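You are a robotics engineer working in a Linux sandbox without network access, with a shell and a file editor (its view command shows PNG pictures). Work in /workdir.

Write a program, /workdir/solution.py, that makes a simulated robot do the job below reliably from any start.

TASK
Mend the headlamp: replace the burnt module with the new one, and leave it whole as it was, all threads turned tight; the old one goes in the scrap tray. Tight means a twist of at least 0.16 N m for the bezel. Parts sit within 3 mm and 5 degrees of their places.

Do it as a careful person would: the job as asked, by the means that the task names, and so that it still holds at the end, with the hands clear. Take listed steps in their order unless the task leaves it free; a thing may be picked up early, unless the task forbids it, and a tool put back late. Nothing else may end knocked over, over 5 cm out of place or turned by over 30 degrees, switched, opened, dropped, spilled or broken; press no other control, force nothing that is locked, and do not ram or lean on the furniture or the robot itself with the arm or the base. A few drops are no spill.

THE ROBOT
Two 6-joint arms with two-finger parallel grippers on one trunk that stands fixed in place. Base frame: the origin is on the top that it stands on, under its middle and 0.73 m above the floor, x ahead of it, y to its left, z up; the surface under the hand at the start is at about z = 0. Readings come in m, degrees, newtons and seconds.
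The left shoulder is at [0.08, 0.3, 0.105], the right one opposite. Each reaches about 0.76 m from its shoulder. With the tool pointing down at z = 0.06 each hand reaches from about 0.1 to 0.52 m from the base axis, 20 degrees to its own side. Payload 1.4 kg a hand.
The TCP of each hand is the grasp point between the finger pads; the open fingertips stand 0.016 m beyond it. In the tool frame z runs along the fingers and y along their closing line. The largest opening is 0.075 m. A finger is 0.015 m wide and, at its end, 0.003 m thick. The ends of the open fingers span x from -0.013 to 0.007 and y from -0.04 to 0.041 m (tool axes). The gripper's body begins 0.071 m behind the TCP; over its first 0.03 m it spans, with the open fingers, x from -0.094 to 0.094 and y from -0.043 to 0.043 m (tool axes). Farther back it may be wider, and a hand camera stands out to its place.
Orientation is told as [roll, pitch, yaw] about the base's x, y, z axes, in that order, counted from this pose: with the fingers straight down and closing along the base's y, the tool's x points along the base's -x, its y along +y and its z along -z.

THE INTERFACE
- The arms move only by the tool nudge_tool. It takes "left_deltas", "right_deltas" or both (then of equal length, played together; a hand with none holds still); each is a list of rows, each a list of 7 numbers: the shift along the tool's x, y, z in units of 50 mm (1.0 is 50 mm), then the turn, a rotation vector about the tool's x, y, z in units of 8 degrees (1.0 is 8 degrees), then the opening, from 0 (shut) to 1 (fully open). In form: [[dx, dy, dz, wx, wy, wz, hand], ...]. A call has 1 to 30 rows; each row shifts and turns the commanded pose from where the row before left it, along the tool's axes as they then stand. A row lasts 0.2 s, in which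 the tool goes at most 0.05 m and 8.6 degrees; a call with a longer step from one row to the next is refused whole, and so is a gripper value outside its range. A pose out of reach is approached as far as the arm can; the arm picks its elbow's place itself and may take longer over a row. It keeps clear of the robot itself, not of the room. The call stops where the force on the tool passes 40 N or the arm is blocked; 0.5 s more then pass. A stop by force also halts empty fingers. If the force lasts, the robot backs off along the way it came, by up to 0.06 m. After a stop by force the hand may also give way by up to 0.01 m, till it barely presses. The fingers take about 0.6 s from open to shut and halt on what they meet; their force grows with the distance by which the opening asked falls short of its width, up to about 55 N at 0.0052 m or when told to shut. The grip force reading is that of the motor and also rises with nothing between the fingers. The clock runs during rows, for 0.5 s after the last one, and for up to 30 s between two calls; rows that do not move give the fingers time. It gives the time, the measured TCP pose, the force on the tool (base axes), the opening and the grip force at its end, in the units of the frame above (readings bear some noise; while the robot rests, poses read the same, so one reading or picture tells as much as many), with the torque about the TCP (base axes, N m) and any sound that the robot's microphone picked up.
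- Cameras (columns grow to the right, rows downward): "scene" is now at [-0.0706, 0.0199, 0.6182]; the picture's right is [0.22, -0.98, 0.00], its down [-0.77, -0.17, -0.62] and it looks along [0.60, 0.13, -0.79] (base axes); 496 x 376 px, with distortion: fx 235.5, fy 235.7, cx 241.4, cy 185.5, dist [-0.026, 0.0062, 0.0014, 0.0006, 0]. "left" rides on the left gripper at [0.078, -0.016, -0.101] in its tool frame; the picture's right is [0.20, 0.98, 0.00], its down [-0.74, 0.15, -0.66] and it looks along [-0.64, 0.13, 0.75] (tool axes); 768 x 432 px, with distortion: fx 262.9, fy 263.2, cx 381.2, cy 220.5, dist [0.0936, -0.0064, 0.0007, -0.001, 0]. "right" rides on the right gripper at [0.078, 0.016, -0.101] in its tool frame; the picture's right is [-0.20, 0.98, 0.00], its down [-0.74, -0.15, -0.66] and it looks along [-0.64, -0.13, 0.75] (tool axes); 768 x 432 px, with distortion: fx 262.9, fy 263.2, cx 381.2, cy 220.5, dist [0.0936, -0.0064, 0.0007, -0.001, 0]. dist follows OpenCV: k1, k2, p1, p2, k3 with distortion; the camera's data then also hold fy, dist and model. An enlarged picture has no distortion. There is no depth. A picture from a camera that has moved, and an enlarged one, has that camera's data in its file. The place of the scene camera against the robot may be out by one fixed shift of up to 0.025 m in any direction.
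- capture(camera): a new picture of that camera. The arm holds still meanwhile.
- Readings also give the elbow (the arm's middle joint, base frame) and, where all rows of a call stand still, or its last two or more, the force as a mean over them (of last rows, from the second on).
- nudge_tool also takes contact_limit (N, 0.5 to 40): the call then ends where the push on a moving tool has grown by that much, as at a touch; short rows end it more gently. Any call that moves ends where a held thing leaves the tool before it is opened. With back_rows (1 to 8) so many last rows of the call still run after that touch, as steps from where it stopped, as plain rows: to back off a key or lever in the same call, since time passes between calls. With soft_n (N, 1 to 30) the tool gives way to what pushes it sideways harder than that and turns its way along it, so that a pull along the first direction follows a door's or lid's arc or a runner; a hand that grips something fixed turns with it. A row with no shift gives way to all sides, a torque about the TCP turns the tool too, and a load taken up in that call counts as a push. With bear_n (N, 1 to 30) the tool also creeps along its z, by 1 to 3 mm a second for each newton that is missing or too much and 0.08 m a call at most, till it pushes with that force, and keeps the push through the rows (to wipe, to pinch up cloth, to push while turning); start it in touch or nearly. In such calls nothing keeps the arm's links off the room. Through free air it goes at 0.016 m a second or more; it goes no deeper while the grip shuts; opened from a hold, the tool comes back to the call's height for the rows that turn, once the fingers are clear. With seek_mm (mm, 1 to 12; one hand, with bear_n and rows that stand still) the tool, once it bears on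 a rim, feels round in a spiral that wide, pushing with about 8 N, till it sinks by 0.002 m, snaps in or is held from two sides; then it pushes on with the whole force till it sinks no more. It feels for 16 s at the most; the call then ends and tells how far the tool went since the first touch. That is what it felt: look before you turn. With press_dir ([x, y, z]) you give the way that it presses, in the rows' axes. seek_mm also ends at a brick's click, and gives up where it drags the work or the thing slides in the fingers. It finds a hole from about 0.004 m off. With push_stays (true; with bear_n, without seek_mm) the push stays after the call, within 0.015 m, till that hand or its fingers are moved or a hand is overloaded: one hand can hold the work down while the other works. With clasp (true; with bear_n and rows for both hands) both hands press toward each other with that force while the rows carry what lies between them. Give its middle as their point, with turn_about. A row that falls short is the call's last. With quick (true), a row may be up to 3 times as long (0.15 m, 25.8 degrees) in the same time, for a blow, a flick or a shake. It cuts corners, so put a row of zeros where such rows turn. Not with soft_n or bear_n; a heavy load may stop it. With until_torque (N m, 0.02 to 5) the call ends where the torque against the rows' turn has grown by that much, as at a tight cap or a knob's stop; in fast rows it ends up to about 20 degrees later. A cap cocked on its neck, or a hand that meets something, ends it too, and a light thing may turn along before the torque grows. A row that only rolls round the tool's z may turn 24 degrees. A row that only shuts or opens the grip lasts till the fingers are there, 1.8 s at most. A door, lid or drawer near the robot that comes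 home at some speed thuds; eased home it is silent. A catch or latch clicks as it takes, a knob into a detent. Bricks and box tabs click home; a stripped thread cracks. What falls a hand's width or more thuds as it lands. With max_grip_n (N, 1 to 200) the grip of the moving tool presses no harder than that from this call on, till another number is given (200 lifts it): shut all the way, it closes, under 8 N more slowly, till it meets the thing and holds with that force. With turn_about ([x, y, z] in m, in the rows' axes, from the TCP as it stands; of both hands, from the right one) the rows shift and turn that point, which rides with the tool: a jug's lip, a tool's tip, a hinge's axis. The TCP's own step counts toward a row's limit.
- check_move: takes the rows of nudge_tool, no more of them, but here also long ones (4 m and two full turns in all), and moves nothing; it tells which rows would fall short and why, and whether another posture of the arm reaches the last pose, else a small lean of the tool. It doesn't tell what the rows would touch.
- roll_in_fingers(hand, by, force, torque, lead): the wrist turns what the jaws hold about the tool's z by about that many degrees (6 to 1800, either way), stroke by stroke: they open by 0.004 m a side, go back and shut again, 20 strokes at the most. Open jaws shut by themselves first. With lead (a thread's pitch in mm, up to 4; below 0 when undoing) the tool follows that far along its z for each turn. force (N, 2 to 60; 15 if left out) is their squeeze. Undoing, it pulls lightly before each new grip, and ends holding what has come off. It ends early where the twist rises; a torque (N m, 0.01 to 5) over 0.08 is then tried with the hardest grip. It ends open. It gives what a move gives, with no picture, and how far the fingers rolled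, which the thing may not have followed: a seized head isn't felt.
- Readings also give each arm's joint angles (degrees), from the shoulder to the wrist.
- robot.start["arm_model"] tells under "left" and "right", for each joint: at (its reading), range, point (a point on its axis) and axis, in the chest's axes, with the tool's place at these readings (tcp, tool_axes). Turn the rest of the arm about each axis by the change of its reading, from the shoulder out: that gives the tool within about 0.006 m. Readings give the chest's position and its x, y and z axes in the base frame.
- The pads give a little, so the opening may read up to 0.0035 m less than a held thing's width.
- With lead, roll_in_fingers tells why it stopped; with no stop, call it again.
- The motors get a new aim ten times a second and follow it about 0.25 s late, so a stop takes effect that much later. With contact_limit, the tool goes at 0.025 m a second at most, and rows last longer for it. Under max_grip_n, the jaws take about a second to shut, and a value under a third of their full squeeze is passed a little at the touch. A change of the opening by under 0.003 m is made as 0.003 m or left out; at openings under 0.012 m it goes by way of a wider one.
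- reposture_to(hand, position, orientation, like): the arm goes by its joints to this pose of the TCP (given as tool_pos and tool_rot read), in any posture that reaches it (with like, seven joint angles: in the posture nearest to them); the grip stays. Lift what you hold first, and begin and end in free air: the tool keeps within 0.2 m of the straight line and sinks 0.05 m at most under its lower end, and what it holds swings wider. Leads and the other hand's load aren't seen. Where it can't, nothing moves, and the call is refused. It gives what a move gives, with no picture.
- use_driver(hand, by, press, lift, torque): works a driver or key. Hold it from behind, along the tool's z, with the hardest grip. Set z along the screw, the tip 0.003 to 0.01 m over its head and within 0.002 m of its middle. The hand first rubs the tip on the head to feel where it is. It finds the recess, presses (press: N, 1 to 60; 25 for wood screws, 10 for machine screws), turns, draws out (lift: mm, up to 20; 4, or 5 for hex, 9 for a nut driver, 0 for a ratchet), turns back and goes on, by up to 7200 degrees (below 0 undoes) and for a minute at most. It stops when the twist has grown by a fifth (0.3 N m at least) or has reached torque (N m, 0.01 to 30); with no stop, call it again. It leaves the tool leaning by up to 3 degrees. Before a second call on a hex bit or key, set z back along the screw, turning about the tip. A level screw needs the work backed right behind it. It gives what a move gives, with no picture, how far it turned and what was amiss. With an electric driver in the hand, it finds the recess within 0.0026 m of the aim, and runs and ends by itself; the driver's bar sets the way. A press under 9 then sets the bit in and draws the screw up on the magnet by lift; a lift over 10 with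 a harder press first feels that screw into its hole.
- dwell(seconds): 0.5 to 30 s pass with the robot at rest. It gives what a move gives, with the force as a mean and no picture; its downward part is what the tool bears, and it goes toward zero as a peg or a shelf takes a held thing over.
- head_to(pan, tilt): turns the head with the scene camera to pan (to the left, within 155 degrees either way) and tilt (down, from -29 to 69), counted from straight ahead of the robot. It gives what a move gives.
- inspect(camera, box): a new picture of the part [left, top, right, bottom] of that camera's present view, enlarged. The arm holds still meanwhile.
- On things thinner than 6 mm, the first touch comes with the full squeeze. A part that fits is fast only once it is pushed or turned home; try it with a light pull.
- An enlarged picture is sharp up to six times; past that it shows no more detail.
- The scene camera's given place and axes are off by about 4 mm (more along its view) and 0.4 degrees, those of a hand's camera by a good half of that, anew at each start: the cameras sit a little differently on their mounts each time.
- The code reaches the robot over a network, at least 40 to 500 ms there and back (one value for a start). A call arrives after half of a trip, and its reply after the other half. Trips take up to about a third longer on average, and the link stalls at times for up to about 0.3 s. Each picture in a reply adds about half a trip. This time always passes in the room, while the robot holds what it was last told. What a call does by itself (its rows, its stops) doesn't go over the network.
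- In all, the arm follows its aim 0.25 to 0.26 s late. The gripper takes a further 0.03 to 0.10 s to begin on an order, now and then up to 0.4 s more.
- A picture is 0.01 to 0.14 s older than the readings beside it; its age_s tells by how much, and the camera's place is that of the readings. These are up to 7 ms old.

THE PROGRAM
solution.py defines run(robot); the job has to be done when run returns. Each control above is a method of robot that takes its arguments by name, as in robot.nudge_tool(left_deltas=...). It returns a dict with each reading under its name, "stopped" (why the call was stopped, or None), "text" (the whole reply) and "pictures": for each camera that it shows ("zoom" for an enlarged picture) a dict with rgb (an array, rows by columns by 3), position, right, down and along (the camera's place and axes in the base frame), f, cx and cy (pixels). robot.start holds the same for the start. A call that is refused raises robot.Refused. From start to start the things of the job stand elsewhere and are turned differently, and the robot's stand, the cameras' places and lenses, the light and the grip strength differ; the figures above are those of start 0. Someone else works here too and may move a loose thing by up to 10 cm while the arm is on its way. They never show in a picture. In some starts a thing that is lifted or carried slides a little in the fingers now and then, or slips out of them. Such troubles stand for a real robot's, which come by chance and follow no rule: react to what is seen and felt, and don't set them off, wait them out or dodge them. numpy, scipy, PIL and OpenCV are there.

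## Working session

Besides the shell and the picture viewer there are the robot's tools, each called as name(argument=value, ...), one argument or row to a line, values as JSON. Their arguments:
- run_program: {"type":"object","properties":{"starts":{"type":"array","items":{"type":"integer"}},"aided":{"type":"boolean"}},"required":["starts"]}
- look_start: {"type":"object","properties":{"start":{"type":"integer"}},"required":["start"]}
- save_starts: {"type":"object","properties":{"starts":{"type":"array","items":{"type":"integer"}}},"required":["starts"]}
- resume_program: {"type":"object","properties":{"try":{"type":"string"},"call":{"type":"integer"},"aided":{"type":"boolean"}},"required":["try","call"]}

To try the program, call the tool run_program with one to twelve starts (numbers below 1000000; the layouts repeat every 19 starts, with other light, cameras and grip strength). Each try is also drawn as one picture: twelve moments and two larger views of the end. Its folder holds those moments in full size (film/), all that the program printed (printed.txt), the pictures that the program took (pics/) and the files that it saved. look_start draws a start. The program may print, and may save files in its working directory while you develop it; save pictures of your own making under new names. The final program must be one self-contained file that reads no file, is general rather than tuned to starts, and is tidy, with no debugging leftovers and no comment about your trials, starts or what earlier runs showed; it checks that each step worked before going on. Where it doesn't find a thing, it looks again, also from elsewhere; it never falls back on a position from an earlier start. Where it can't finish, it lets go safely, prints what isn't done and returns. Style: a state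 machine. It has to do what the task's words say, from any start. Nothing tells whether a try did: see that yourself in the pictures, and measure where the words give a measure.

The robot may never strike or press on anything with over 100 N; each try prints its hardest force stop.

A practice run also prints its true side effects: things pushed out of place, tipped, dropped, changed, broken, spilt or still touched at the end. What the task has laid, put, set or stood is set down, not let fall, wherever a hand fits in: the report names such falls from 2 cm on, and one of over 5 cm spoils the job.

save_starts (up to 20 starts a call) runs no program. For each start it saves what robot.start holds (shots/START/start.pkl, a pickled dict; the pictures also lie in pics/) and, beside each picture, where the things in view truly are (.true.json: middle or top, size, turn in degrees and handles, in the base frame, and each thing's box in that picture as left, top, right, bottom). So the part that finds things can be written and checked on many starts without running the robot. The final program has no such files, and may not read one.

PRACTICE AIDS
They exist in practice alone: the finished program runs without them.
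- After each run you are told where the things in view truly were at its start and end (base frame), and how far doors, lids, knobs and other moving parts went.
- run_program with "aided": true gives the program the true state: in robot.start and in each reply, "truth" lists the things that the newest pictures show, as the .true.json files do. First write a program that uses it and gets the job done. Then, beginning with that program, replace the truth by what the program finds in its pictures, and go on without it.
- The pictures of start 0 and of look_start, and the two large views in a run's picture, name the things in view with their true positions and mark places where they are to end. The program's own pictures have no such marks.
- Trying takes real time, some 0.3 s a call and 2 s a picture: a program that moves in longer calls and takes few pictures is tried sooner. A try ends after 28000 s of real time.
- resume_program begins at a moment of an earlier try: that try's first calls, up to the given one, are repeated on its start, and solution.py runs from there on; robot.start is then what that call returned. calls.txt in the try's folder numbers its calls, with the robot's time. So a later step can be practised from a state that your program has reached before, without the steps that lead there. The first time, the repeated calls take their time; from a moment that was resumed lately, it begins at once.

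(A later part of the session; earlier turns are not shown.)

run_program(
  starts=[207,218,219,220,221,222,223,224,225,226,227,228],
  aided=true,
)

```text
start 207: the program ran to its end; ended at 562 s after 407 calls; force stops 0; side effects: none; picture: runs/032_start207/film.png
truly, at the start (base frame, m): new module middle [0.456, -0.082, 0.023], turned 136.0 degrees; lens middle [0.32, 0.0, 0.08], turned -90.0 degrees; bezel middle [0.32, 0.0, 0.067], turned -90.0 degrees; scrap tray top [0.415, 0.185, 0.016], turned -90.0 degrees; scrap tray middle [0.415, 0.185, 0.022], turned -90.0 degrees; headlamp board middle [0.365, 0.0, 0.012], turned -90.0 degrees; headlamp body middle [0.319, 0.0, 0.031], turned -90.0 degrees; headlamp leaflet middle [0.633, 0.0, 0.133], turned -90.0 degrees
truly, at the end (base frame, m): lens middle [0.32, 0.001, 0.08], turned -93.0 degrees; bezel middle [0.32, 0.0, 0.067], turned -3.0 degrees; burnt module middle [0.417, 0.185, 0.027], turned -26.0 degrees; scrap tray top [0.415, 0.185, 0.016], turned -90.0 degrees; scrap tray middle [0.415, 0.185, 0.022], turned -90.0 degrees; headlamp body middle [0.319, 0.0, 0.031], turned -91.0 degrees; headlamp board middle [0.365, 0.0, 0.012], turned -90.0 degrees
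Trying to put back the reflector and lens: the left arm stopped (stopped in row 8 (left hand): the held thing left the tool; the commanded pose is now the measured one).
The headlamp is mended and the burnt module is in the scrap tray.

start 218: the program ran to its end; ended at 655 s after 471 calls; force stops 0; side effects: none; picture: runs/032_start218/film.png
truly, at the start (base frame, m): new module middle [0.363, -0.085, 0.023], turned -82.0 degrees; lens middle [0.27, -0.1, 0.08], turned -90.0 degrees; bezel middle [0.27, -0.1, 0.067], turned -90.0 degrees; scrap tray top [0.365, 0.085, 0.016], turned -90.0 degrees; scrap tray middle [0.365, 0.085, 0.022], turned -90.0 degrees; headlamp board middle [0.315, -0.1, 0.012], turned -90.0 degrees; headlamp body middle [0.269, -0.1, 0.031], turned -90.0 degrees; headlamp leaflet middle [0.583, -0.1, 0.133], turned -90.0 degrees
truly, at the end (base frame, m): new module middle [0.27, -0.1, 0.054], turned -77.0 degrees; reflector middle [0.269, -0.101, 0.067], turned -93.0 degrees; lens middle [0.269, -0.101, 0.08], turned -89.0 degrees; bezel middle [0.27, -0.1, 0.067], turned 30.0 degrees; burnt module middle [0.365, 0.084, 0.027], turned -64.0 degrees; scrap tray top [0.365, 0.085, 0.016], turned -90.0 degrees; headlamp body middle [0.269, -0.1, 0.031], turned -91.0 degrees; headlamp board middle [0.315, -0.1, 0.012], turned -90.0 degrees; scrap tray middle [0.365, 0.085, 0.022], turned -90.0 degrees; headlamp leaflet middle [0.583, -0.1, 0.133], turned -90.0 degrees
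Trying to put back the reflector and lens: the reflector is not seen under the lens.
Trying to put back the reflector and lens: the reflector is not seen under the lens.
Trying to put back the reflector and lens: the reflector is not seen under the lens.
Trying to put back the reflector and lens: the reflector is not seen under the lens.
The headlamp is mended and the burnt module is in the scrap tray.

start 219: the program ran to its end; ended at 558 s after 361 calls; force stops 0; side effects: none; picture: runs/032_start219/film.png
truly, at the start (base frame, m): new module middle [0.42, -0.013, 0.023], turned 131.0 degrees; lens middle [0.32, 0.05, 0.08], turned -90.0 degrees; bezel middle [0.32, 0.05, 0.067], turned -90.0 degrees; scrap tray top [0.415, 0.235, 0.016], turned -90.0 degrees; scrap tray middle [0.415, 0.235, 0.022], turned -90.0 degrees; headlamp board middle [0.365, 0.05, 0.012], turned -90.0 degrees; headlamp body middle [0.319, 0.05, 0.031], turned -90.0 degrees; headlamp leaflet middle [0.633, 0.05, 0.133], turned -90.0 degrees
truly, at the end (base frame, m): lens middle [0.319, 0.051, 0.08], turned -61.0 degrees; bezel middle [0.32, 0.05, 0.067], turned 31.0 degrees; burnt module middle [0.417, 0.234, 0.027], turned -54.0 degrees; scrap tray top [0.415, 0.235, 0.016], turned -90.0 degrees; scrap tray middle [0.415, 0.235, 0.022], turned -90.0 degrees; headlamp body middle [0.319, 0.05, 0.031], turned -91.0 degrees; headlamp board middle [0.365, 0.05, 0.012], turned -90.0 degrees
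The headlamp is mended and the burnt module is in the scrap tray.

start 220: the program ran to its end; ended at 635 s after 382 calls; force stops 0; side effects: none; picture: runs/032_start220/film.png
truly, at the start (base frame, m): new module middle [0.455, -0.046, 0.023], turned 101.0 degrees; lens middle [0.32, 0.0, 0.08], turned -90.0 degrees; bezel middle [0.32, 0.0, 0.067], turned -90.0 degrees; scrap tray top [0.415, 0.185, 0.016], turned -90.0 degrees; scrap tray middle [0.415, 0.185, 0.022], turned -90.0 degrees; headlamp board middle [0.365, 0.0, 0.012], turned -90.0 degrees; headlamp body middle [0.319, 0.0, 0.031], turned -90.0 degrees; headlamp leaflet middle [0.633, 0.0, 0.133], turned -90.0 degrees
truly, at the end (base frame, m): new module middle [0.319, 0.0, 0.054], turned 116.0 degrees; lens middle [0.319, 0.0, 0.08], turned -89.0 degrees; bezel middle [0.32, 0.0, 0.067], turned 33.0 degrees; burnt module middle [0.416, 0.185, 0.027], turned -56.0 degrees; scrap tray top [0.415, 0.185, 0.016], turned -90.0 degrees; scrap tray middle [0.415, 0.185, 0.022], turned -90.0 degrees; headlamp body middle [0.319, 0.0, 0.031], turned -91.0 degrees; headlamp board middle [0.365, 0.0, 0.012], turned -90.0 degrees
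The headlamp is mended and the burnt module is in the scrap tray.

start 221: the program ran to its end; ended at 573 s after 420 calls; force stops 0; side effects: none; picture: runs/032_start221/film.png
truly, at the start (base frame, m): new module middle [0.392, -0.011, 0.023], turned 138.0 degrees; lens middle [0.32, 0.0, 0.08], turned -90.0 degrees; bezel middle [0.32, 0.0, 0.067], turned -90.0 degrees; scrap tray top [0.415, 0.185, 0.016], turned -90.0 degrees; scrap tray middle [0.415, 0.185, 0.022], turned -90.0 degrees; headlamp board middle [0.365, 0.0, 0.012], turned -90.0 degrees; headlamp body middle [0.319, 0.0, 0.031], turned -90.0 degrees; headlamp leaflet middle [0.633, 0.0, 0.133], turned -90.0 degrees
truly, at the end (base frame, m): lens middle [0.319, 0.001, 0.08], turned -94.0 degrees; bezel middle [0.32, 0.0, 0.067], turned 32.0 degrees; burnt module middle [0.416, 0.186, 0.027], turned -28.0 degrees; scrap tray top [0.415, 0.185, 0.016], turned -90.0 degrees; scrap tray middle [0.415, 0.185, 0.022], turned -90.0 degrees; headlamp body middle [0.319, 0.0, 0.031], turned -91.0 degrees; headlamp board middle [0.365, 0.0, 0.012], turned -90.0 degrees
Trying to put back the reflector and lens: the left arm stopped (stopped in row 8 (left hand): the held thing left the tool; the commanded pose is now the measured one).
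The headlamp is mended and the burnt module is in the scrap tray.

start 222: the program ran to its end; ended at 512 s after 359 calls; force stops 0; side effects: none; picture: runs/032_start222/film.png
truly, at the start (base frame, m): new module middle [0.391, -0.026, 0.023], turned -45.0 degrees; lens middle [0.27, 0.1, 0.08], turned -90.0 degrees; bezel middle [0.27, 0.1, 0.067], turned -90.0 degrees; scrap tray top [0.365, 0.285, 0.016], turned -90.0 degrees; scrap tray middle [0.365, 0.285, 0.022], turned -90.0 degrees; headlamp board middle [0.315, 0.1, 0.012], turned -90.0 degrees; headlamp body middle [0.269, 0.1, 0.031], turned -90.0 degrees; headlamp leaflet middle [0.583, 0.1, 0.133], turned -90.0 degrees
truly, at the end (base frame, m): lens middle [0.269, 0.101, 0.08], turned -99.0 degrees; bezel middle [0.27, 0.1, 0.067], turned 25.0 degrees; burnt module middle [0.367, 0.285, 0.027], turned -46.0 degrees; scrap tray top [0.365, 0.285, 0.016], turned -90.0 degrees; scrap tray middle [0.365, 0.285, 0.022], turned -90.0 degrees; headlamp body middle [0.269, 0.1, 0.031], turned -91.0 degrees; headlamp board middle [0.315, 0.1, 0.012], turned -90.0 degrees; headlamp leaflet middle [0.583, 0.1, 0.133], turned -90.0 degrees
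The headlamp is mended and the burnt module is in the scrap tray.

start 223: the program ran to its end; ended at 553 s after 379 calls; force stops 0; side effects: none; picture: runs/032_start223/film.png
truly, at the start (base frame, m): new module middle [0.459, -0.228, 0.023], turned -156.0 degrees; lens middle [0.32, -0.05, 0.08], turned -90.0 degrees; bezel middle [0.32, -0.05, 0.067], turned -90.0 degrees; scrap tray top [0.413, -0.018, 0.016], turned -97.0 degrees; headlamp board middle [0.365, -0.05, 0.012], turned -90.0 degrees; headlamp body middle [0.319, -0.05, 0.031], turned -90.0 degrees; scrap tray middle [0.413, -0.018, 0.022], turned -97.0 degrees; headlamp leaflet middle [0.633, -0.05, 0.133], turned -90.0 degrees
truly, at the end (base frame, m): new module middle [0.319, -0.05, 0.054], turned -63.0 degrees; lens middle [0.318, -0.05, 0.08], turned -119.0 degrees; bezel middle [0.32, -0.05, 0.067], turned 27.0 degrees; burnt module middle [0.415, -0.017, 0.027], turned -93.0 degrees; scrap tray top [0.413, -0.018, 0.016], turned -97.0 degrees; headlamp body middle [0.319, -0.05, 0.031], turned -91.0 degrees; headlamp board middle [0.365, -0.05, 0.012], turned -90.0 degrees; scrap tray middle [0.413, -0.018, 0.022], turned -97.0 degrees
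The headlamp is mended and the burnt module is in the scrap tray.

start 224: the program ran to its end; ended at 581 s after 395 calls; force stops 0; side effects: none; picture: runs/032_start224/film.png
truly, at the start (base frame, m): new module middle [0.421, -0.187, 0.023], turned 125.0 degrees; lens middle [0.32, 0.0, 0.08], turned -90.0 degrees; bezel middle [0.32, 0.0, 0.067], turned -90.0 degrees; scrap tray top [0.415, 0.185, 0.016], turned -90.0 degrees; scrap tray middle [0.415, 0.185, 0.022], turned -90.0 degrees; headlamp board middle [0.365, 0.0, 0.012], turned -90.0 degrees; headlamp body middle [0.319, 0.0, 0.031], turned -90.0 degrees; headlamp leaflet middle [0.633, 0.0, 0.133], turned -90.0 degrees
truly, at the end (base frame, m): lens middle [0.319, 0.0, 0.08], turned -84.0 degrees; bezel middle [0.32, 0.0, 0.067], turned 18.0 degrees; burnt module middle [0.417, 0.185, 0.027], turned -56.0 degrees; scrap tray top [0.415, 0.185, 0.016], turned -90.0 degrees; scrap tray middle [0.415, 0.185, 0.022], turned -90.0 degrees; headlamp body middle [0.319, 0.0, 0.031], turned -91.0 degrees; headlamp board middle [0.365, 0.0, 0.012], turned -90.0 degrees
Trying to put back the reflector and lens: the left arm stopped (stopped in row 8 (left hand): the held thing left the tool; the commanded pose is now the measured one).
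The headlamp is mended and the burnt module is in the scrap tray.

start 225: the program ran to its end; ended at 675 s after 451 calls; force stops 0; side effects: none; picture: runs/032_start225/film.png
truly, at the start (base frame, m): new module middle [0.436, -0.279, 0.023], turned -108.0 degrees; lens middle [0.32, -0.1, 0.08], turned -90.0 degrees; bezel middle [0.32, -0.1, 0.067], turned -90.0 degrees; scrap tray top [0.415, 0.085, 0.016], turned -90.0 degrees; headlamp board middle [0.365, -0.1, 0.012], turned -90.0 degrees; headlamp body middle [0.319, -0.1, 0.031], turned -90.0 degrees; scrap tray middle [0.415, 0.085, 0.022], turned -90.0 degrees; headlamp leaflet middle [0.633, -0.1, 0.133], turned -90.0 degrees
truly, at the end (base frame, m): new module middle [0.319, -0.1, 0.054], turned -14.0 degrees; lens middle [0.319, -0.1, 0.08], turned -118.0 degrees; bezel middle [0.32, -0.1, 0.067], turned 28.0 degrees; burnt module middle [0.415, 0.085, 0.027], turned -56.0 degrees; scrap tray top [0.415, 0.085, 0.016], turned -90.0 degrees; headlamp body middle [0.319, -0.1, 0.031], turned -91.0 degrees; headlamp board middle [0.365, -0.1, 0.012], turned -90.0 degrees; scrap tray middle [0.415, 0.085, 0.022], turned -90.0 degrees; headlamp leaflet middle [0.633, -0.1, 0.133], turned -90.0 degrees
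Trying to put the burnt module in the scrap tray: the left arm stopped (stopped in row 1 (left hand): the held thing left the tool; the commanded pose is now the measured one).
Trying to free the hands: the left arm stopped (stopped in row 2 (left hand): the held thing left the tool; the commanded pose is now the measured one).
Trying to put the burnt module in the scrap tray: the fingers did not close on the burnt module.
Trying to put the burnt module in the scrap tray: the fingers did not close on the burnt module.
Trying to put the burnt module in the scrap tray: the fingers did not close on the burnt module.
The headlamp is mended and the burnt module is in the scrap tray.

start 226: the program ran to its end; ended at 763 s after 558 calls; force stops 0; side effects: none; picture: runs/032_start226/film.png
truly, at the start (base frame, m): new module middle [0.456, -0.082, 0.023], turned 136.0 degrees; lens middle [0.32, 0.0, 0.08], turned -90.0 degrees; bezel middle [0.32, 0.0, 0.067], turned -90.0 degrees; scrap tray top [0.415, 0.185, 0.016], turned -90.0 degrees; scrap tray middle [0.415, 0.185, 0.022], turned -90.0 degrees; headlamp board middle [0.365, 0.0, 0.012], turned -90.0 degrees; headlamp body middle [0.319, 0.0, 0.031], turned -90.0 degrees; headlamp leaflet middle [0.633, 0.0, 0.133], turned -90.0 degrees
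truly, at the end (base frame, m): new module middle [0.32, 0.0, 0.054], turned 152.0 degrees; lens middle [0.319, 0.0, 0.08], turned 38.0 degrees; bezel middle [0.32, 0.0, 0.067], turned 26.0 degrees; burnt module middle [0.417, 0.185, 0.027], turned -72.0 degrees; scrap tray top [0.415, 0.185, 0.016], turned -90.0 degrees; scrap tray middle [0.415, 0.185, 0.022], turned -90.0 degrees; headlamp body middle [0.319, 0.0, 0.031], turned -91.0 degrees; headlamp board middle [0.365, 0.0, 0.012], turned -90.0 degrees
Trying to put the burnt module in the scrap tray: the left arm stopped (stopped in row 4 (left hand): the held thing left the tool; the commanded pose is now the measured one).
Trying to put back the reflector and lens: the reflector is not seen under the lens.
Trying to put back the reflector and lens: the reflector and lens has shifted in the fingers.
Trying to free the hands: the lens has come off the reflector.
Trying to put back the reflector and lens: the reflector is not seen under the lens.
Trying to free the hands: the lens has come off the reflector.
The headlamp is mended and the burnt module is in the scrap tray.

start 227: the program ran to its end; ended at 409 s after 259 calls; force stops 0; side effects: none; picture: runs/032_start227/film.png
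truly, at the start (base frame, m): new module middle [0.394, 0.005, 0.023], turned 124.0 degrees; lens middle [0.32, 0.05, 0.08], turned -90.0 degrees; bezel middle [0.32, 0.05, 0.067], turned -90.0 degrees; scrap tray top [0.415, 0.235, 0.016], turned -90.0 degrees; scrap tray middle [0.415, 0.235, 0.022], turned -90.0 degrees; headlamp board middle [0.365, 0.05, 0.012], turned -90.0 degrees; headlamp body middle [0.319, 0.05, 0.031], turned -90.0 degrees; headlamp leaflet middle [0.633, 0.05, 0.133], turned -90.0 degrees
truly, at the end (base frame, m): new module middle [0.396, 0.028, 0.024], turned 150.0 degrees; reflector middle [0.396, 0.128, 0.024], turned -71.0 degrees; lens middle [0.396, 0.128, 0.037], turned -62.0 degrees; bezel middle [0.241, 0.13, 0.036], turned -30.0 degrees; burnt module middle [0.416, 0.236, 0.027], turned -54.0 degrees; scrap tray top [0.415, 0.235, 0.016], turned -90.0 degrees; scrap tray middle [0.415, 0.235, 0.022], turned -90.0 degrees; headlamp body middle [0.319, 0.05, 0.031], turned -89.0 degrees; headlamp board middle [0.365, 0.05, 0.012], turned -90.0 degrees
Trying to put in the new module: the left arm stopped (stopped in row 8 (left hand): the held thing left the tool; the commanded pose is now the measured one).
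Trying to put in the new module: the left arm stopped (stopped in row 8 (left hand): the held thing left the tool; the commanded pose is now the measured one).
Trying to put in the new module: the new module is nowhere to be seen.
Trying to put in the new module: the new module is nowhere to be seen.
Trying to put in the new module: the new module is nowhere to be seen.
Not done: put in the new module; put back the reflector and lens; put back the bezel; screw the bezel tight; draw the hands clear.

start 228: the program ran to its end; ended at 522 s after 377 calls; force stops 0; side effects: none; picture: runs/032_start228/film.png
truly, at the start (base frame, m): new module middle [0.402, -0.144, 0.023], turned 163.0 degrees; lens middle [0.32, -0.1, 0.08], turned -90.0 degrees; bezel middle [0.32, -0.1, 0.067], turned -90.0 degrees; scrap tray top [0.415, 0.085, 0.016], turned -90.0 degrees; headlamp board middle [0.365, -0.1, 0.012], turned -90.0 degrees; headlamp body middle [0.319, -0.1, 0.031], turned -90.0 degrees; scrap tray middle [0.415, 0.085, 0.022], turned -90.0 degrees; headlamp leaflet middle [0.633, -0.1, 0.133], turned -90.0 degrees
truly, at the end (base frame, m): new module middle [0.319, -0.1, 0.054], turned 174.0 degrees; lens middle [0.318, -0.1, 0.08], turned -78.0 degrees; bezel middle [0.32, -0.1, 0.067], turned 30.0 degrees; burnt module middle [0.415, 0.085, 0.027], turned -62.0 degrees; scrap tray top [0.415, 0.085, 0.016], turned -90.0 degrees; headlamp body middle [0.319, -0.1, 0.031], turned -91.0 degrees; headlamp board middle [0.365, -0.1, 0.012], turned -90.0 degrees; scrap tray middle [0.415, 0.085, 0.022], turned -90.0 degrees; headlamp leaflet middle [0.633, -0.1, 0.133], turned -90.0 degrees
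The headlamp is mended and the burnt module is in the scrap tray.
```

```bash
cd /workdir && ls && wc -l src/*.py lamp.py
```

```text
__pycache__
an1.py
bfit.py
build.py
bundle.py
col.py
dev.py
ds.py
ds6.pkl
ed.py
exp.py
fing.py
fing2.py
fing3.py
fing4.py
fingers.pkl
green.py
kin.py
lamp.py
looks.pkl
lst.py
mont.py
pics
replay1.py
runs
scene.pkl
sh.sh
shots
shw.py
solution.py
src
src_v1
start0
stub.py
t_arm.py
t_b.py
t_b2.py
t_bz.py
t_cal.py
t_col.py
t_face.py
t_nf.py
t_nm.py
t_om.py
t_op.py
t_op2.py
t_part.py
t_pipe.py
t_plan.py
t_reach.py
t_rep.py
t_rep2.py
t_rim.py
t_sh.py
t_share.py
t_slide.py
t_slip.py
t_snap.py
t_st.py
t_var.py
vf.py
x2.py
xlib.py
    33 src/00_head.py
   117 src/10_geometry.py
   165 src/20_view.py
   110 src/30_calib.py
   201 src/40_parts.py
   196 src/50_arm.py
   570 src/60_job.py
  1392 lamp.py
  2784 total
```

```bash
cd /workdir && cat src/00_head.py src/10_geometry.py src/20_view.py src/30_calib.py
```

```text
import itertools
from collections import Counter, namedtuple
from contextlib import suppress
from enum import Enum, auto
from functools import cached_property

import cv2
import numpy as np
from scipy.optimize import lsq_linear
from scipy.spatial.transform import Rotation

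EDGE_FLOOR = 0.035
BOARD_HALF = np.array([0.1605, 0.2405])
BOARD_TOP = 0.012
BODY_TOP = 0.043
NECK_TOP = 0.05
NECK_BORE = 0.0136
TRAY_FLOOR = 0.016
TRAY_SIDES = np.array([0.07, 0.09])
TONE_DOUBT = np.array([0.3, 0.12, 0.15])
ANY, BRIGHTER, DARKER, REDDER = np.array([[0, 0, 0], [1, 0, 0], [-1, 0, 0], [0, 1, 0]])
OPEN_WIDTH = 0.075
PADS = np.array([0.002, 0.0, 0.012])

# Outlines of the right hand's fingers as its camera sees them, in tool axes with the jaws shut:
# inner root, inner knee, both corners of the tip, outer knee, shoulder. The left hand is the mirror image.
FINGERS = 1e-3 * np.array([
    [[-28.59, 1.65, -22.35], [-0.98, 3.23, 7.0], [5.53, 1.23, 11.63],
     [8.13, -0.83, 12.81], [7.78, -5.96, -14.21], [5.63, -22.85, -47.76]],
    [[-42.54, 0.95, -37.97], [-5.23, -1.75, 0.31], [6.96, -1.06, 10.66],
     [7.78, 1.64, 12.92], [8.34, 6.42, -15.46], [8.45, 23.71, -57.22]]])


# ---------------------------------------------------------------- geometry

UP = np.array([0.0, 0.0, 1.0])
FINGERS_DOWN = np.diag([-1.0, 1.0, -1.0])
STRAIGHTEST_ELBOW = np.radians(30)


def turn(vector):
    """Rotation matrix of a rotation vector."""
    return cv2.Rodrigues(np.asarray(vector, float))[0]


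def turn_vector(matrix):
    return Rotation.from_matrix(matrix).as_rotvec()


def frame(axes=np.eye(3), origin=(0, 0, 0)):
    result = np.eye(4)
    result[:3, :3], result[:3, 3] = axes, origin
    return result


def nudge_frame(six):
    """Frame for three small turns and three shifts."""
    return frame(turn(six[:3]), six[3:6])


def apply(pose, points):
    return np.asarray(points) @ pose[:3, :3].T + pose[:3, 3]


def unit(vectors):
    vectors = np.asarray(vectors, float)
    return vectors / (np.linalg.norm(vectors, axis=-1, keepdims=True) + 1e-12)


def square_up(axes):
    left, _, right = np.linalg.svd(axes)
    return left @ right


def distance(a, b):
    """Distance in plan view."""
    return float(np.hypot(a[0] - b[0], a[1] - b[1]))


def at_height(point, z):
    return np.array([point[0], point[1], z])


class Chain:
    """Kinematics of one arm in the base frame; angles in radians."""

    def __init__(self, start, side):
        model = start["arm_model"][side]
        self.joints = joints = [i for i, axis in enumerate(model["axis"]) if np.any(axis)]
        chest = frame(square_up(np.transpose(start["chest axes"])), start["chest position"])
        self.home = np.radians(model["at"])[joints]
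        self.limits = np.radians(model["range"])[joints]
        self.limits[2, 0] = STRAIGHTEST_ELBOW
        self.points = apply(chest, np.array(model["point"])[joints])
        self.axes = unit(np.array(model["axis"])[joints]) @ chest[:3, :3].T
        self.tool = chest @ frame(square_up(np.transpose(model["tool_axes"])), model["tcp"])

    def walk(self, angles):
        pose, points, axes = np.eye(4), [], []
        for point, axis, angle in zip(self.points, self.axes, angles - self.home):
            points.append(apply(pose, point))
            axes.append(pose[:3, :3] @ axis)
            spin = turn(axis * angle)
            pose = pose @ frame(spin, point - spin @ point)
        return pose @ self.tool, np.array(points), np.array(axes)

    def forward(self, angles):
        return self.walk(angles)[0]

    def inverse(self, goal, angles, low=-np.inf, high=np.inf):
        """Joint angles near the given ones that reach the goal; at the bounds the tool leans to get near it."""
        angles = np.clip(angles, low, high)
        for _ in range(25):
            pose, points, axes = self.walk(angles)
            miss = np.r_[goal[:3, 3] - pose[:3, 3], 0.05 * turn_vector(goal[:3, :3] @ pose[:3, :3].T)]
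            slope = np.vstack([np.cross(axes, pose[:3, 3] - points).T, 0.05 * axes.T])
            room = np.clip([low - angles, high - angles], -0.3, 0.3)
            step = lsq_linear(slope, miss, room, method="bvls").x
            angles = angles + step
            if np.abs(step).max() < 1e-4:
                break
        return angles


def robust_fit(misses, start, mean, information, scale, rounds=3):
    """Gauss-Newton fit of pixel misses with a Gaussian prior; misses far over scale count little.

    Returns the parameters, their information matrix and the misses left.
    """
    values = np.array(start, float)
    for _ in range(rounds):
        miss = misses(values)
        slope = np.stack([(misses(values + 1e-6 * e) - miss) / 1e-6 for e in np.eye(len(values))], 1)
        weight = 1 / (2 * scale * (1 + (miss / scale) ** 2)) ** 2
        total = information + (slope.T * weight) @ slope
        values -= np.linalg.solve(total, slope.T @ (weight * miss) + information @ (values - mean))
    return values, total, misses(values)


def grid(*ranges):
    """All points of a grid, given (half width, step) for each axis."""
    axes = [np.arange(-half, half + step / 2, step) for half, step in ranges]
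    return np.stack(np.meshgrid(*axes), -1).reshape(-1, len(ranges))


def spread(*sigmas):
    """Information matrix of independent errors."""
    return np.diag(1 / np.hstack(sigmas).astype(float) ** 2)


# ---------------------------------------------------------------- pictures

class View:
    """A picture with its lens and its pose (camera to world)."""

    def __init__(self, picture):
        self.rgb = np.asarray(picture["rgb"], np.float32)
        self.height, self.width = self.rgb.shape[:2]
        self.focal = np.array([picture["f"], picture.get("fy", picture["f"])])
        self.centre = np.array([picture["cx"], picture["cy"]])
        self.lens = np.array(picture.get("dist", np.zeros(5)), float)
        axes = np.stack([picture["right"], picture["down"], picture["along"]], 1)
        self.told = frame(square_up(axes), picture["position"])
        self.pose = self.told
        self.hidden = np.zeros((self.height, self.width), np.uint8)

    def local(self, points, pose=None):
        pose = self.pose if pose is None else pose
        return (np.asarray(points) - pose[:3, 3]) @ pose[:3, :3]

    def project(self, points, pose=None):
        local = self.local(points, pose)
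        flat = np.clip(local[..., :2] / np.maximum(local[..., 2:], 1e-3), -2.5, 2.5)
        x, y = flat[..., 0], flat[..., 1]
        k1, k2, p1, p2, k3 = self.lens
        r2 = np.minimum(x * x + y * y, 6.0)
        gain = 1 + r2 * (k1 + r2 * (k2 + r2 * k3))
        bent = np.stack([x * gain + 2 * p1 * x * y + p2 * (r2 + 2 * x * x),
                         y * gain + 2 * p2 * x * y + p1 * (r2 + 2 * y * y)], -1)
        return bent * self.focal + self.centre

    def rays(self, pixels):
        """Directions of pixels in the camera's own axes."""
        flat = (np.reshape(pixels, (-1, 1, 2)) - self.centre) / self.focal
        flat = cv2.undistortPointsIter(flat, np.eye(3), self.lens, None, None, (cv2.TERM_CRITERIA_COUNT, 20, 0))
        return np.c_[flat[:, 0], np.ones(len(flat))]

    def on_plane(self, rays, z, pose=None):
        pose = self.pose if pose is None else pose
        rays = rays @ pose[:3, :3].T
        return pose[:3, 3] + rays * (z - pose[2, 3]) / np.minimum(rays[:, 2:], -1e-3)

    def pixels_per_metre(self, point):
        return self.focal[0] / max(self.local(point)[2], 0.02)

    def shows(self, pixels, margin=3):
        """Which pixels lie in the picture and are not known to be covered."""
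        x, y = np.moveaxis(np.round(pixels).astype(int), -1, 0)
        inside = (x >= margin) & (x < self.width - margin) & (y >= margin) & (y < self.height - margin)
        return inside & (self.hidden[np.clip(y, 0, self.height - 1), np.clip(x, 0, self.width - 1)] == 0)

    def hide(self, points, margin):
        """Marks the convex outline of the points, grown by a margin in metres, as covered."""
        hull = cv2.convexHull(np.round(self.project(points)).astype(np.int32))
        grow = int(np.ceil(2 * margin * self.pixels_per_metre(np.mean(points, 0))))
        cv2.fillConvexPoly(self.hidden, hull, 1)
        cv2.polylines(self.hidden, [hull], True, 1, max(1, grow))

    def box_round(self, points):
        """A box of the picture's own proportions round the points, for an enlarged picture."""
        pixels, size = self.project(points), np.array([self.width, self.height])
        half = size / 2 * np.clip(np.max((np.ptp(pixels, axis=0) + 12) / size), 1 / 6, 1)
        middle = np.clip((pixels.min(0) + pixels.max(0)) / 2, half, size - half)
        return np.r_[middle - half, middle + half].round().astype(int).tolist()

    @staticmethod
    def sample(image, pixels):
        flat = np.asarray(pixels, np.float32).reshape(-1, pixels.shape[-2], 2)
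        parts = [cv2.remap(image, flat[i:i + 30000], None, cv2.INTER_LINEAR, borderMode=cv2.BORDER_REPLICATE)
                 for i in range(0, len(flat), 30000)]
        return np.concatenate(parts).reshape(*pixels.shape[:-1], -1)

    @cached_property
    def tones(self):
        """Log brightness, redness and yellowness: edges in them outlast shadows."""
        red, green, blue = np.log(cv2.GaussianBlur(self.rgb, (0, 0), 0.8) + 20).transpose(2, 0, 1)
        return np.dstack([(red + 2 * green + blue) / 4, 1.5 * (red - green), green - blue])

    @cached_property
    def slopes(self):
        blurred = cv2.GaussianBlur(self.tones, (0, 0), 1.0)
        return [cv2.Sobel(blurred, cv2.CV_32F, dx, 1 - dx, scale=0.5) for dx in (1, 0)]

    @cached_property
    def board(self):
        """Mask of the green board."""
        green = cv2.GaussianBlur(self.tones[..., 2] - self.tones[..., 1], (0, 0), 1.5)
        mask = (green > np.percentile(green, 98) - 0.09).astype(np.uint8)
        _, labels, stats, _ = cv2.connectedComponentsWithStats(cv2.morphologyEx(mask, cv2.MORPH_OPEN, np.ones((3, 3))))
        large = stats[:, cv2.CC_STAT_AREA] > 0.002 * mask.size
        large[0] = False
        return large[labels]

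    @cached_property
    def board_tones(self):
        return np.median(self.tones[self.board] if self.board.any() else self.tones.reshape(-1, 3), 0)

    @cached_property
    def rim(self):
        """Rays through the board's rim, and rays one pixel farther out."""
        mask = self.board.astype(np.uint8)
        contours = cv2.findContours(mask, cv2.RETR_EXTERNAL, cv2.CHAIN_APPROX_NONE)[0]
        if not contours:
            return np.zeros((2, 0, 3))
        pixels = np.vstack([contour[::3, 0] for contour in contours]).astype(float)
        flat = (self.rays(pixels)[:, :2] * self.focal).astype(np.float32)
        hull = cv2.convexHull(flat)
        outermost = np.array([cv2.pointPolygonTest(hull, point, True) < 3.5 for point in flat.tolist()])
        pixels = pixels[outermost & self.shows(pixels, 6)]
        if len(pixels) < 10:
            return np.zeros((2, 0, 3))
        soft = cv2.GaussianBlur(mask.astype(np.float32), (0, 0), 3)
        slope = np.dstack([cv2.Sobel(soft, cv2.CV_32F, dx, 1 - dx) for dx in (1, 0)])
        normals = -unit(self.sample(slope, pixels))
        green = cv2.GaussianBlur(self.rgb @ np.float32([-0.015, 0.025, -0.01]), (0, 0), 0.8)
        pixels, clear = self.edges(pixels, normals, 3, DARKER, green)
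        return np.array([self.rays(pixels), self.rays(pixels + normals)])[:, clear]

    def rim_misses(self, pose):
        """How many pixels each rim point lies outside the board as seen from the pose."""
        here, beyond = (np.max(np.abs(self.on_plane(rays, BOARD_TOP, pose)[:, :2]) - BOARD_HALF, 1)
                        for rays in self.rim)
        return here / np.maximum(np.abs(beyond - here), 0.7 * (pose[2, 3] - BOARD_TOP) / self.focal[0])

    def normals(self, points, ways, pose=None):
        """Pixels of outline points and the picture's normals there, from (tangent, outward) pairs in space."""
        pixels = self.project(points, pose)
        along = unit(self.project(points + 1e-4 * ways[..., 0, :], pose) - pixels)
        normals = along[..., ::-1] * [1, -1]
        side = np.sum((self.project(points + 1e-4 * ways[..., 1, :], pose) - pixels) * normals, -1, keepdims=True)
        return pixels, np.where(side < 0, -normals, normals)

    def support(self, pixels, normals, outside):
        """How well candidate outlines (candidates x points x 2) lie on edges, from 0 to 1."""
        dx, dy = (self.sample(slope, pixels) for slope in self.slopes)
        across = dx * normals[..., :1] + dy * normals[..., 1:]
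        along = dx * normals[..., 1:] - dy * normals[..., :1]
        strength = np.maximum(np.linalg.norm(across, axis=-1) - np.linalg.norm(along, axis=-1), 0)
        shown = self.shows(pixels)
        merit = shown * (np.sum(across * outside, -1) >= 0) * strength / (strength + 2 * EDGE_FLOOR)
        return merit.sum(-1) / np.maximum(shown.sum(-1), 0.5 * shown.shape[-1])

    def edges(self, pixels, normals, reach, outside, image=None):
        """Finds the edge across each normal; outside tells how the tones change across it.

        Returns the edge pixels and which of them are clear.
        """
        image = self.tones if image is None else image
        steps = np.arange(-reach - 1.5, reach + 1.6, 0.5)
        lines = pixels[:, None] + normals[:, None] * steps[:, None]
        beside = normals[:, None, ::-1] * [1, -1]
        profile = sum(self.sample(image, lines + k * beside) for k in (-1.5, 0, 1.5)) / 3
        change = profile[:, 4:] - profile[:, :-4]
        strength = np.linalg.norm(change, axis=2)
        steps = steps[3:-3]
        before, here, after = strength[:, :-2], strength[:, 1:-1], strength[:, 2:]
        peak = (here >= before) & (here > after) & (np.sum(change[:, 1:-1] * outside[..., None, :], 2) >= 0)
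        merit = peak * np.sqrt(here) * np.exp(-0.5 * (steps / (0.7 * reach)) ** 2)
        rows, best = np.arange(len(pixels)), merit.argmax(1)
        a, b, c = before[rows, best], here[rows, best], after[rows, best]
        offset = steps[best] + 0.25 * np.clip((a - c) / (a - 2 * b + c - 1e-9), -1, 1)
        clear = peak[rows, best] & (b > EDGE_FLOOR) & self.shows(pixels)
        return pixels + normals * offset[:, None], clear


# ---------------------------------------------------------------- where the cameras and hands truly are

def settle_on_rim(view, pose_of, mean, information):
    """Fits the parameters behind a camera's pose to the board's rim; None if the rim does not bear it out."""
    if view.rim.shape[1] < 25:
        return None
    values = mean
    for scale in (40, 15, 5, 1.5, 0.5):
        values, total, miss = robust_fit(lambda x: view.rim_misses(pose_of(x)), values, mean,
                                         information * 0.5 / scale, scale)
    if np.mean(np.abs(miss) < 1) < 0.5 or (values - mean) @ information @ (values - mean) > 60:
        return None
    return values, total


def find_board(view):
    """Places the scene camera in the world, whose frame is the board's; returns the base's pose or None."""
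    if view.rim.shape[1] < 25:
        return None
    rim = view.on_plane(view.rim[0], BOARD_TOP, view.told)[:, :2]
    middle, sides, angle = cv2.minAreaRect(rim.astype(np.float32))
    if np.abs(np.sort(sides) / BOARD_HALF / 2 - 1).max() > 0.2:
        return None
    yaw = np.radians((angle + (90 if sides[0] > sides[1] else 0) + 90) % 180 - 90)
    base = np.linalg.inv(frame(turn(yaw * UP), at_height(middle, 0)))
    fit = settle_on_rim(view, lambda x: base @ view.told @ nudge_frame(x), np.zeros(6), spread([0.02] * 3, [0.02] * 3))
    if fit is None:
        return None
    view.pose = base @ view.told @ nudge_frame(fit[0])
    return base


def finger_corners(side, width):
    corners = FINGERS + np.array([[[0, -width / 2, 0]], [[0, width / 2, 0]]])
    return corners * [1, 1 if side == "right" else -1, 1]


def find_mount(view, side, nominal):
    """The hand camera's pose in tool axes, from the outline of the open fingers; None if they are unclear."""
    points, ways = [], []
    for corners in finger_corners(side, OPEN_WIDTH):
        away = np.array([0, np.sign(corners[0, 1]), 0])
        for a, b, count, outward in zip(corners, corners[1:], (10, 3, 1, 6, 12), (-away, -away, [1, 0, 1], away, away)):
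            points += [a + (b - a) * (0.08 + 0.84 * (i + 0.5) / count) for i in range(count)]
            ways += [[unit(b - a), outward]] * count
    points, ways = np.array(points), np.array(ways)
    shifts = grid((0.005, 0.001), (0.005, 0.001), (0.009, 0.001))
    pixels = view.project(points - (shifts @ nominal[:3, :3].T)[:, None], nominal)
    support = view.support(pixels, view.normals(points, ways, nominal)[1], BRIGHTER)
    values = np.r_[0, 0, 0, shifts[support.argmax()]]
    for reach in (3, 2):
        pixels, normals = view.normals(points, ways, nominal @ nudge_frame(values))
        found, clear = view.edges(pixels, normals, reach, BRIGHTER)
        values, _, miss = robust_fit(
            lambda x: np.sum((view.project(points, nominal @ nudge_frame(x)) - found) * normals, 1)[clear],
            values, np.zeros(6), spread([0.003] * 3, 0.0015, 0.0015, 0.003), reach / 5)
    return nominal @ nudge_frame(values) if np.sum(np.abs(miss) < 0.6) > 0.6 * len(points) else None


class Calibration:
    """Maps an arm's read joint angles to its tool's true pose, learning from each sight of the board.

    Parameters: lasting joint offsets, the joints' play at the moment, and the base's pose.
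    """

    PLAY = np.radians([0.17, 0.08, 0.08, 0.08, 0.08, 0.1])
    DRIFT = np.radians(0.04)

    def __init__(self, chain, base):
        self.chain, self.base = chain, base
        self.values, self.last_angles = np.zeros(18), chain.home
        self.covariance = np.linalg.inv(spread(np.radians([2, 2, 2, 3, 3, 3]), self.PLAY,
                                               0.002, 0.002, 0.015, 0.02, 0.02, 0.002))

    def tool(self, angles, values=None):
        values = self.values if values is None else values
        return self.base @ nudge_frame(values[12:]) @ self.chain.forward(angles + values[:6] + values[6:12])

    def bounds(self):
        """Lowest and highest read angles at which both the reading and the joint itself keep off the stops."""
        low, high = self.chain.limits.T
        return low + 0.015 - np.minimum(self.values[:6], 0), high - 0.015 - np.maximum(self.values[:6], 0)

    def angles(self, goal, seed):
        """Read joint angles that put the tool at the goal, or as near as it gets."""
        offsets = self.values[:6] + self.values[6:12]
        goal = np.linalg.inv(self.base @ nudge_frame(self.values[12:])) @ goal
        return self.chain.inverse(goal, seed + offsets, *(self.bounds() + offsets)) - offsets

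    def learn(self, view, angles, mount):
        mean, covariance = self.values.copy(), self.covariance.copy()
        mean[6:12] = covariance[6:12] = covariance[:, 6:12] = 0
        drift = self.DRIFT + 0.004 * np.linalg.norm((angles - self.last_angles)[:5])
        covariance += np.diag(np.r_[[drift] * 6, self.PLAY, np.zeros(6)] ** 2)
        fit = settle_on_rim(view, lambda x: self.tool(angles, x) @ mount, mean, np.linalg.inv(covariance))
        if fit is not None:
            self.values, self.covariance, self.last_angles = fit[0], np.linalg.inv(fit[1]), angles
        return fit is not None

    def learn_height(self, angles, point, z, doubt):
        """Takes in that a point, given in tool axes, truly lies at the height z."""
        def height(values):
            return apply(self.tool(angles, values), point)[2]

        slope = np.array([(height(self.values + 1e-6 * e) - height(self.values)) / 1e-6 for e in np.eye(18)])
        gain = self.covariance @ slope / (slope @ self.covariance @ slope + doubt ** 2)
        self.values = self.values + gain * (z - height(self.values))
        self.covariance = self.covariance - np.outer(gain, slope @ self.covariance)
```

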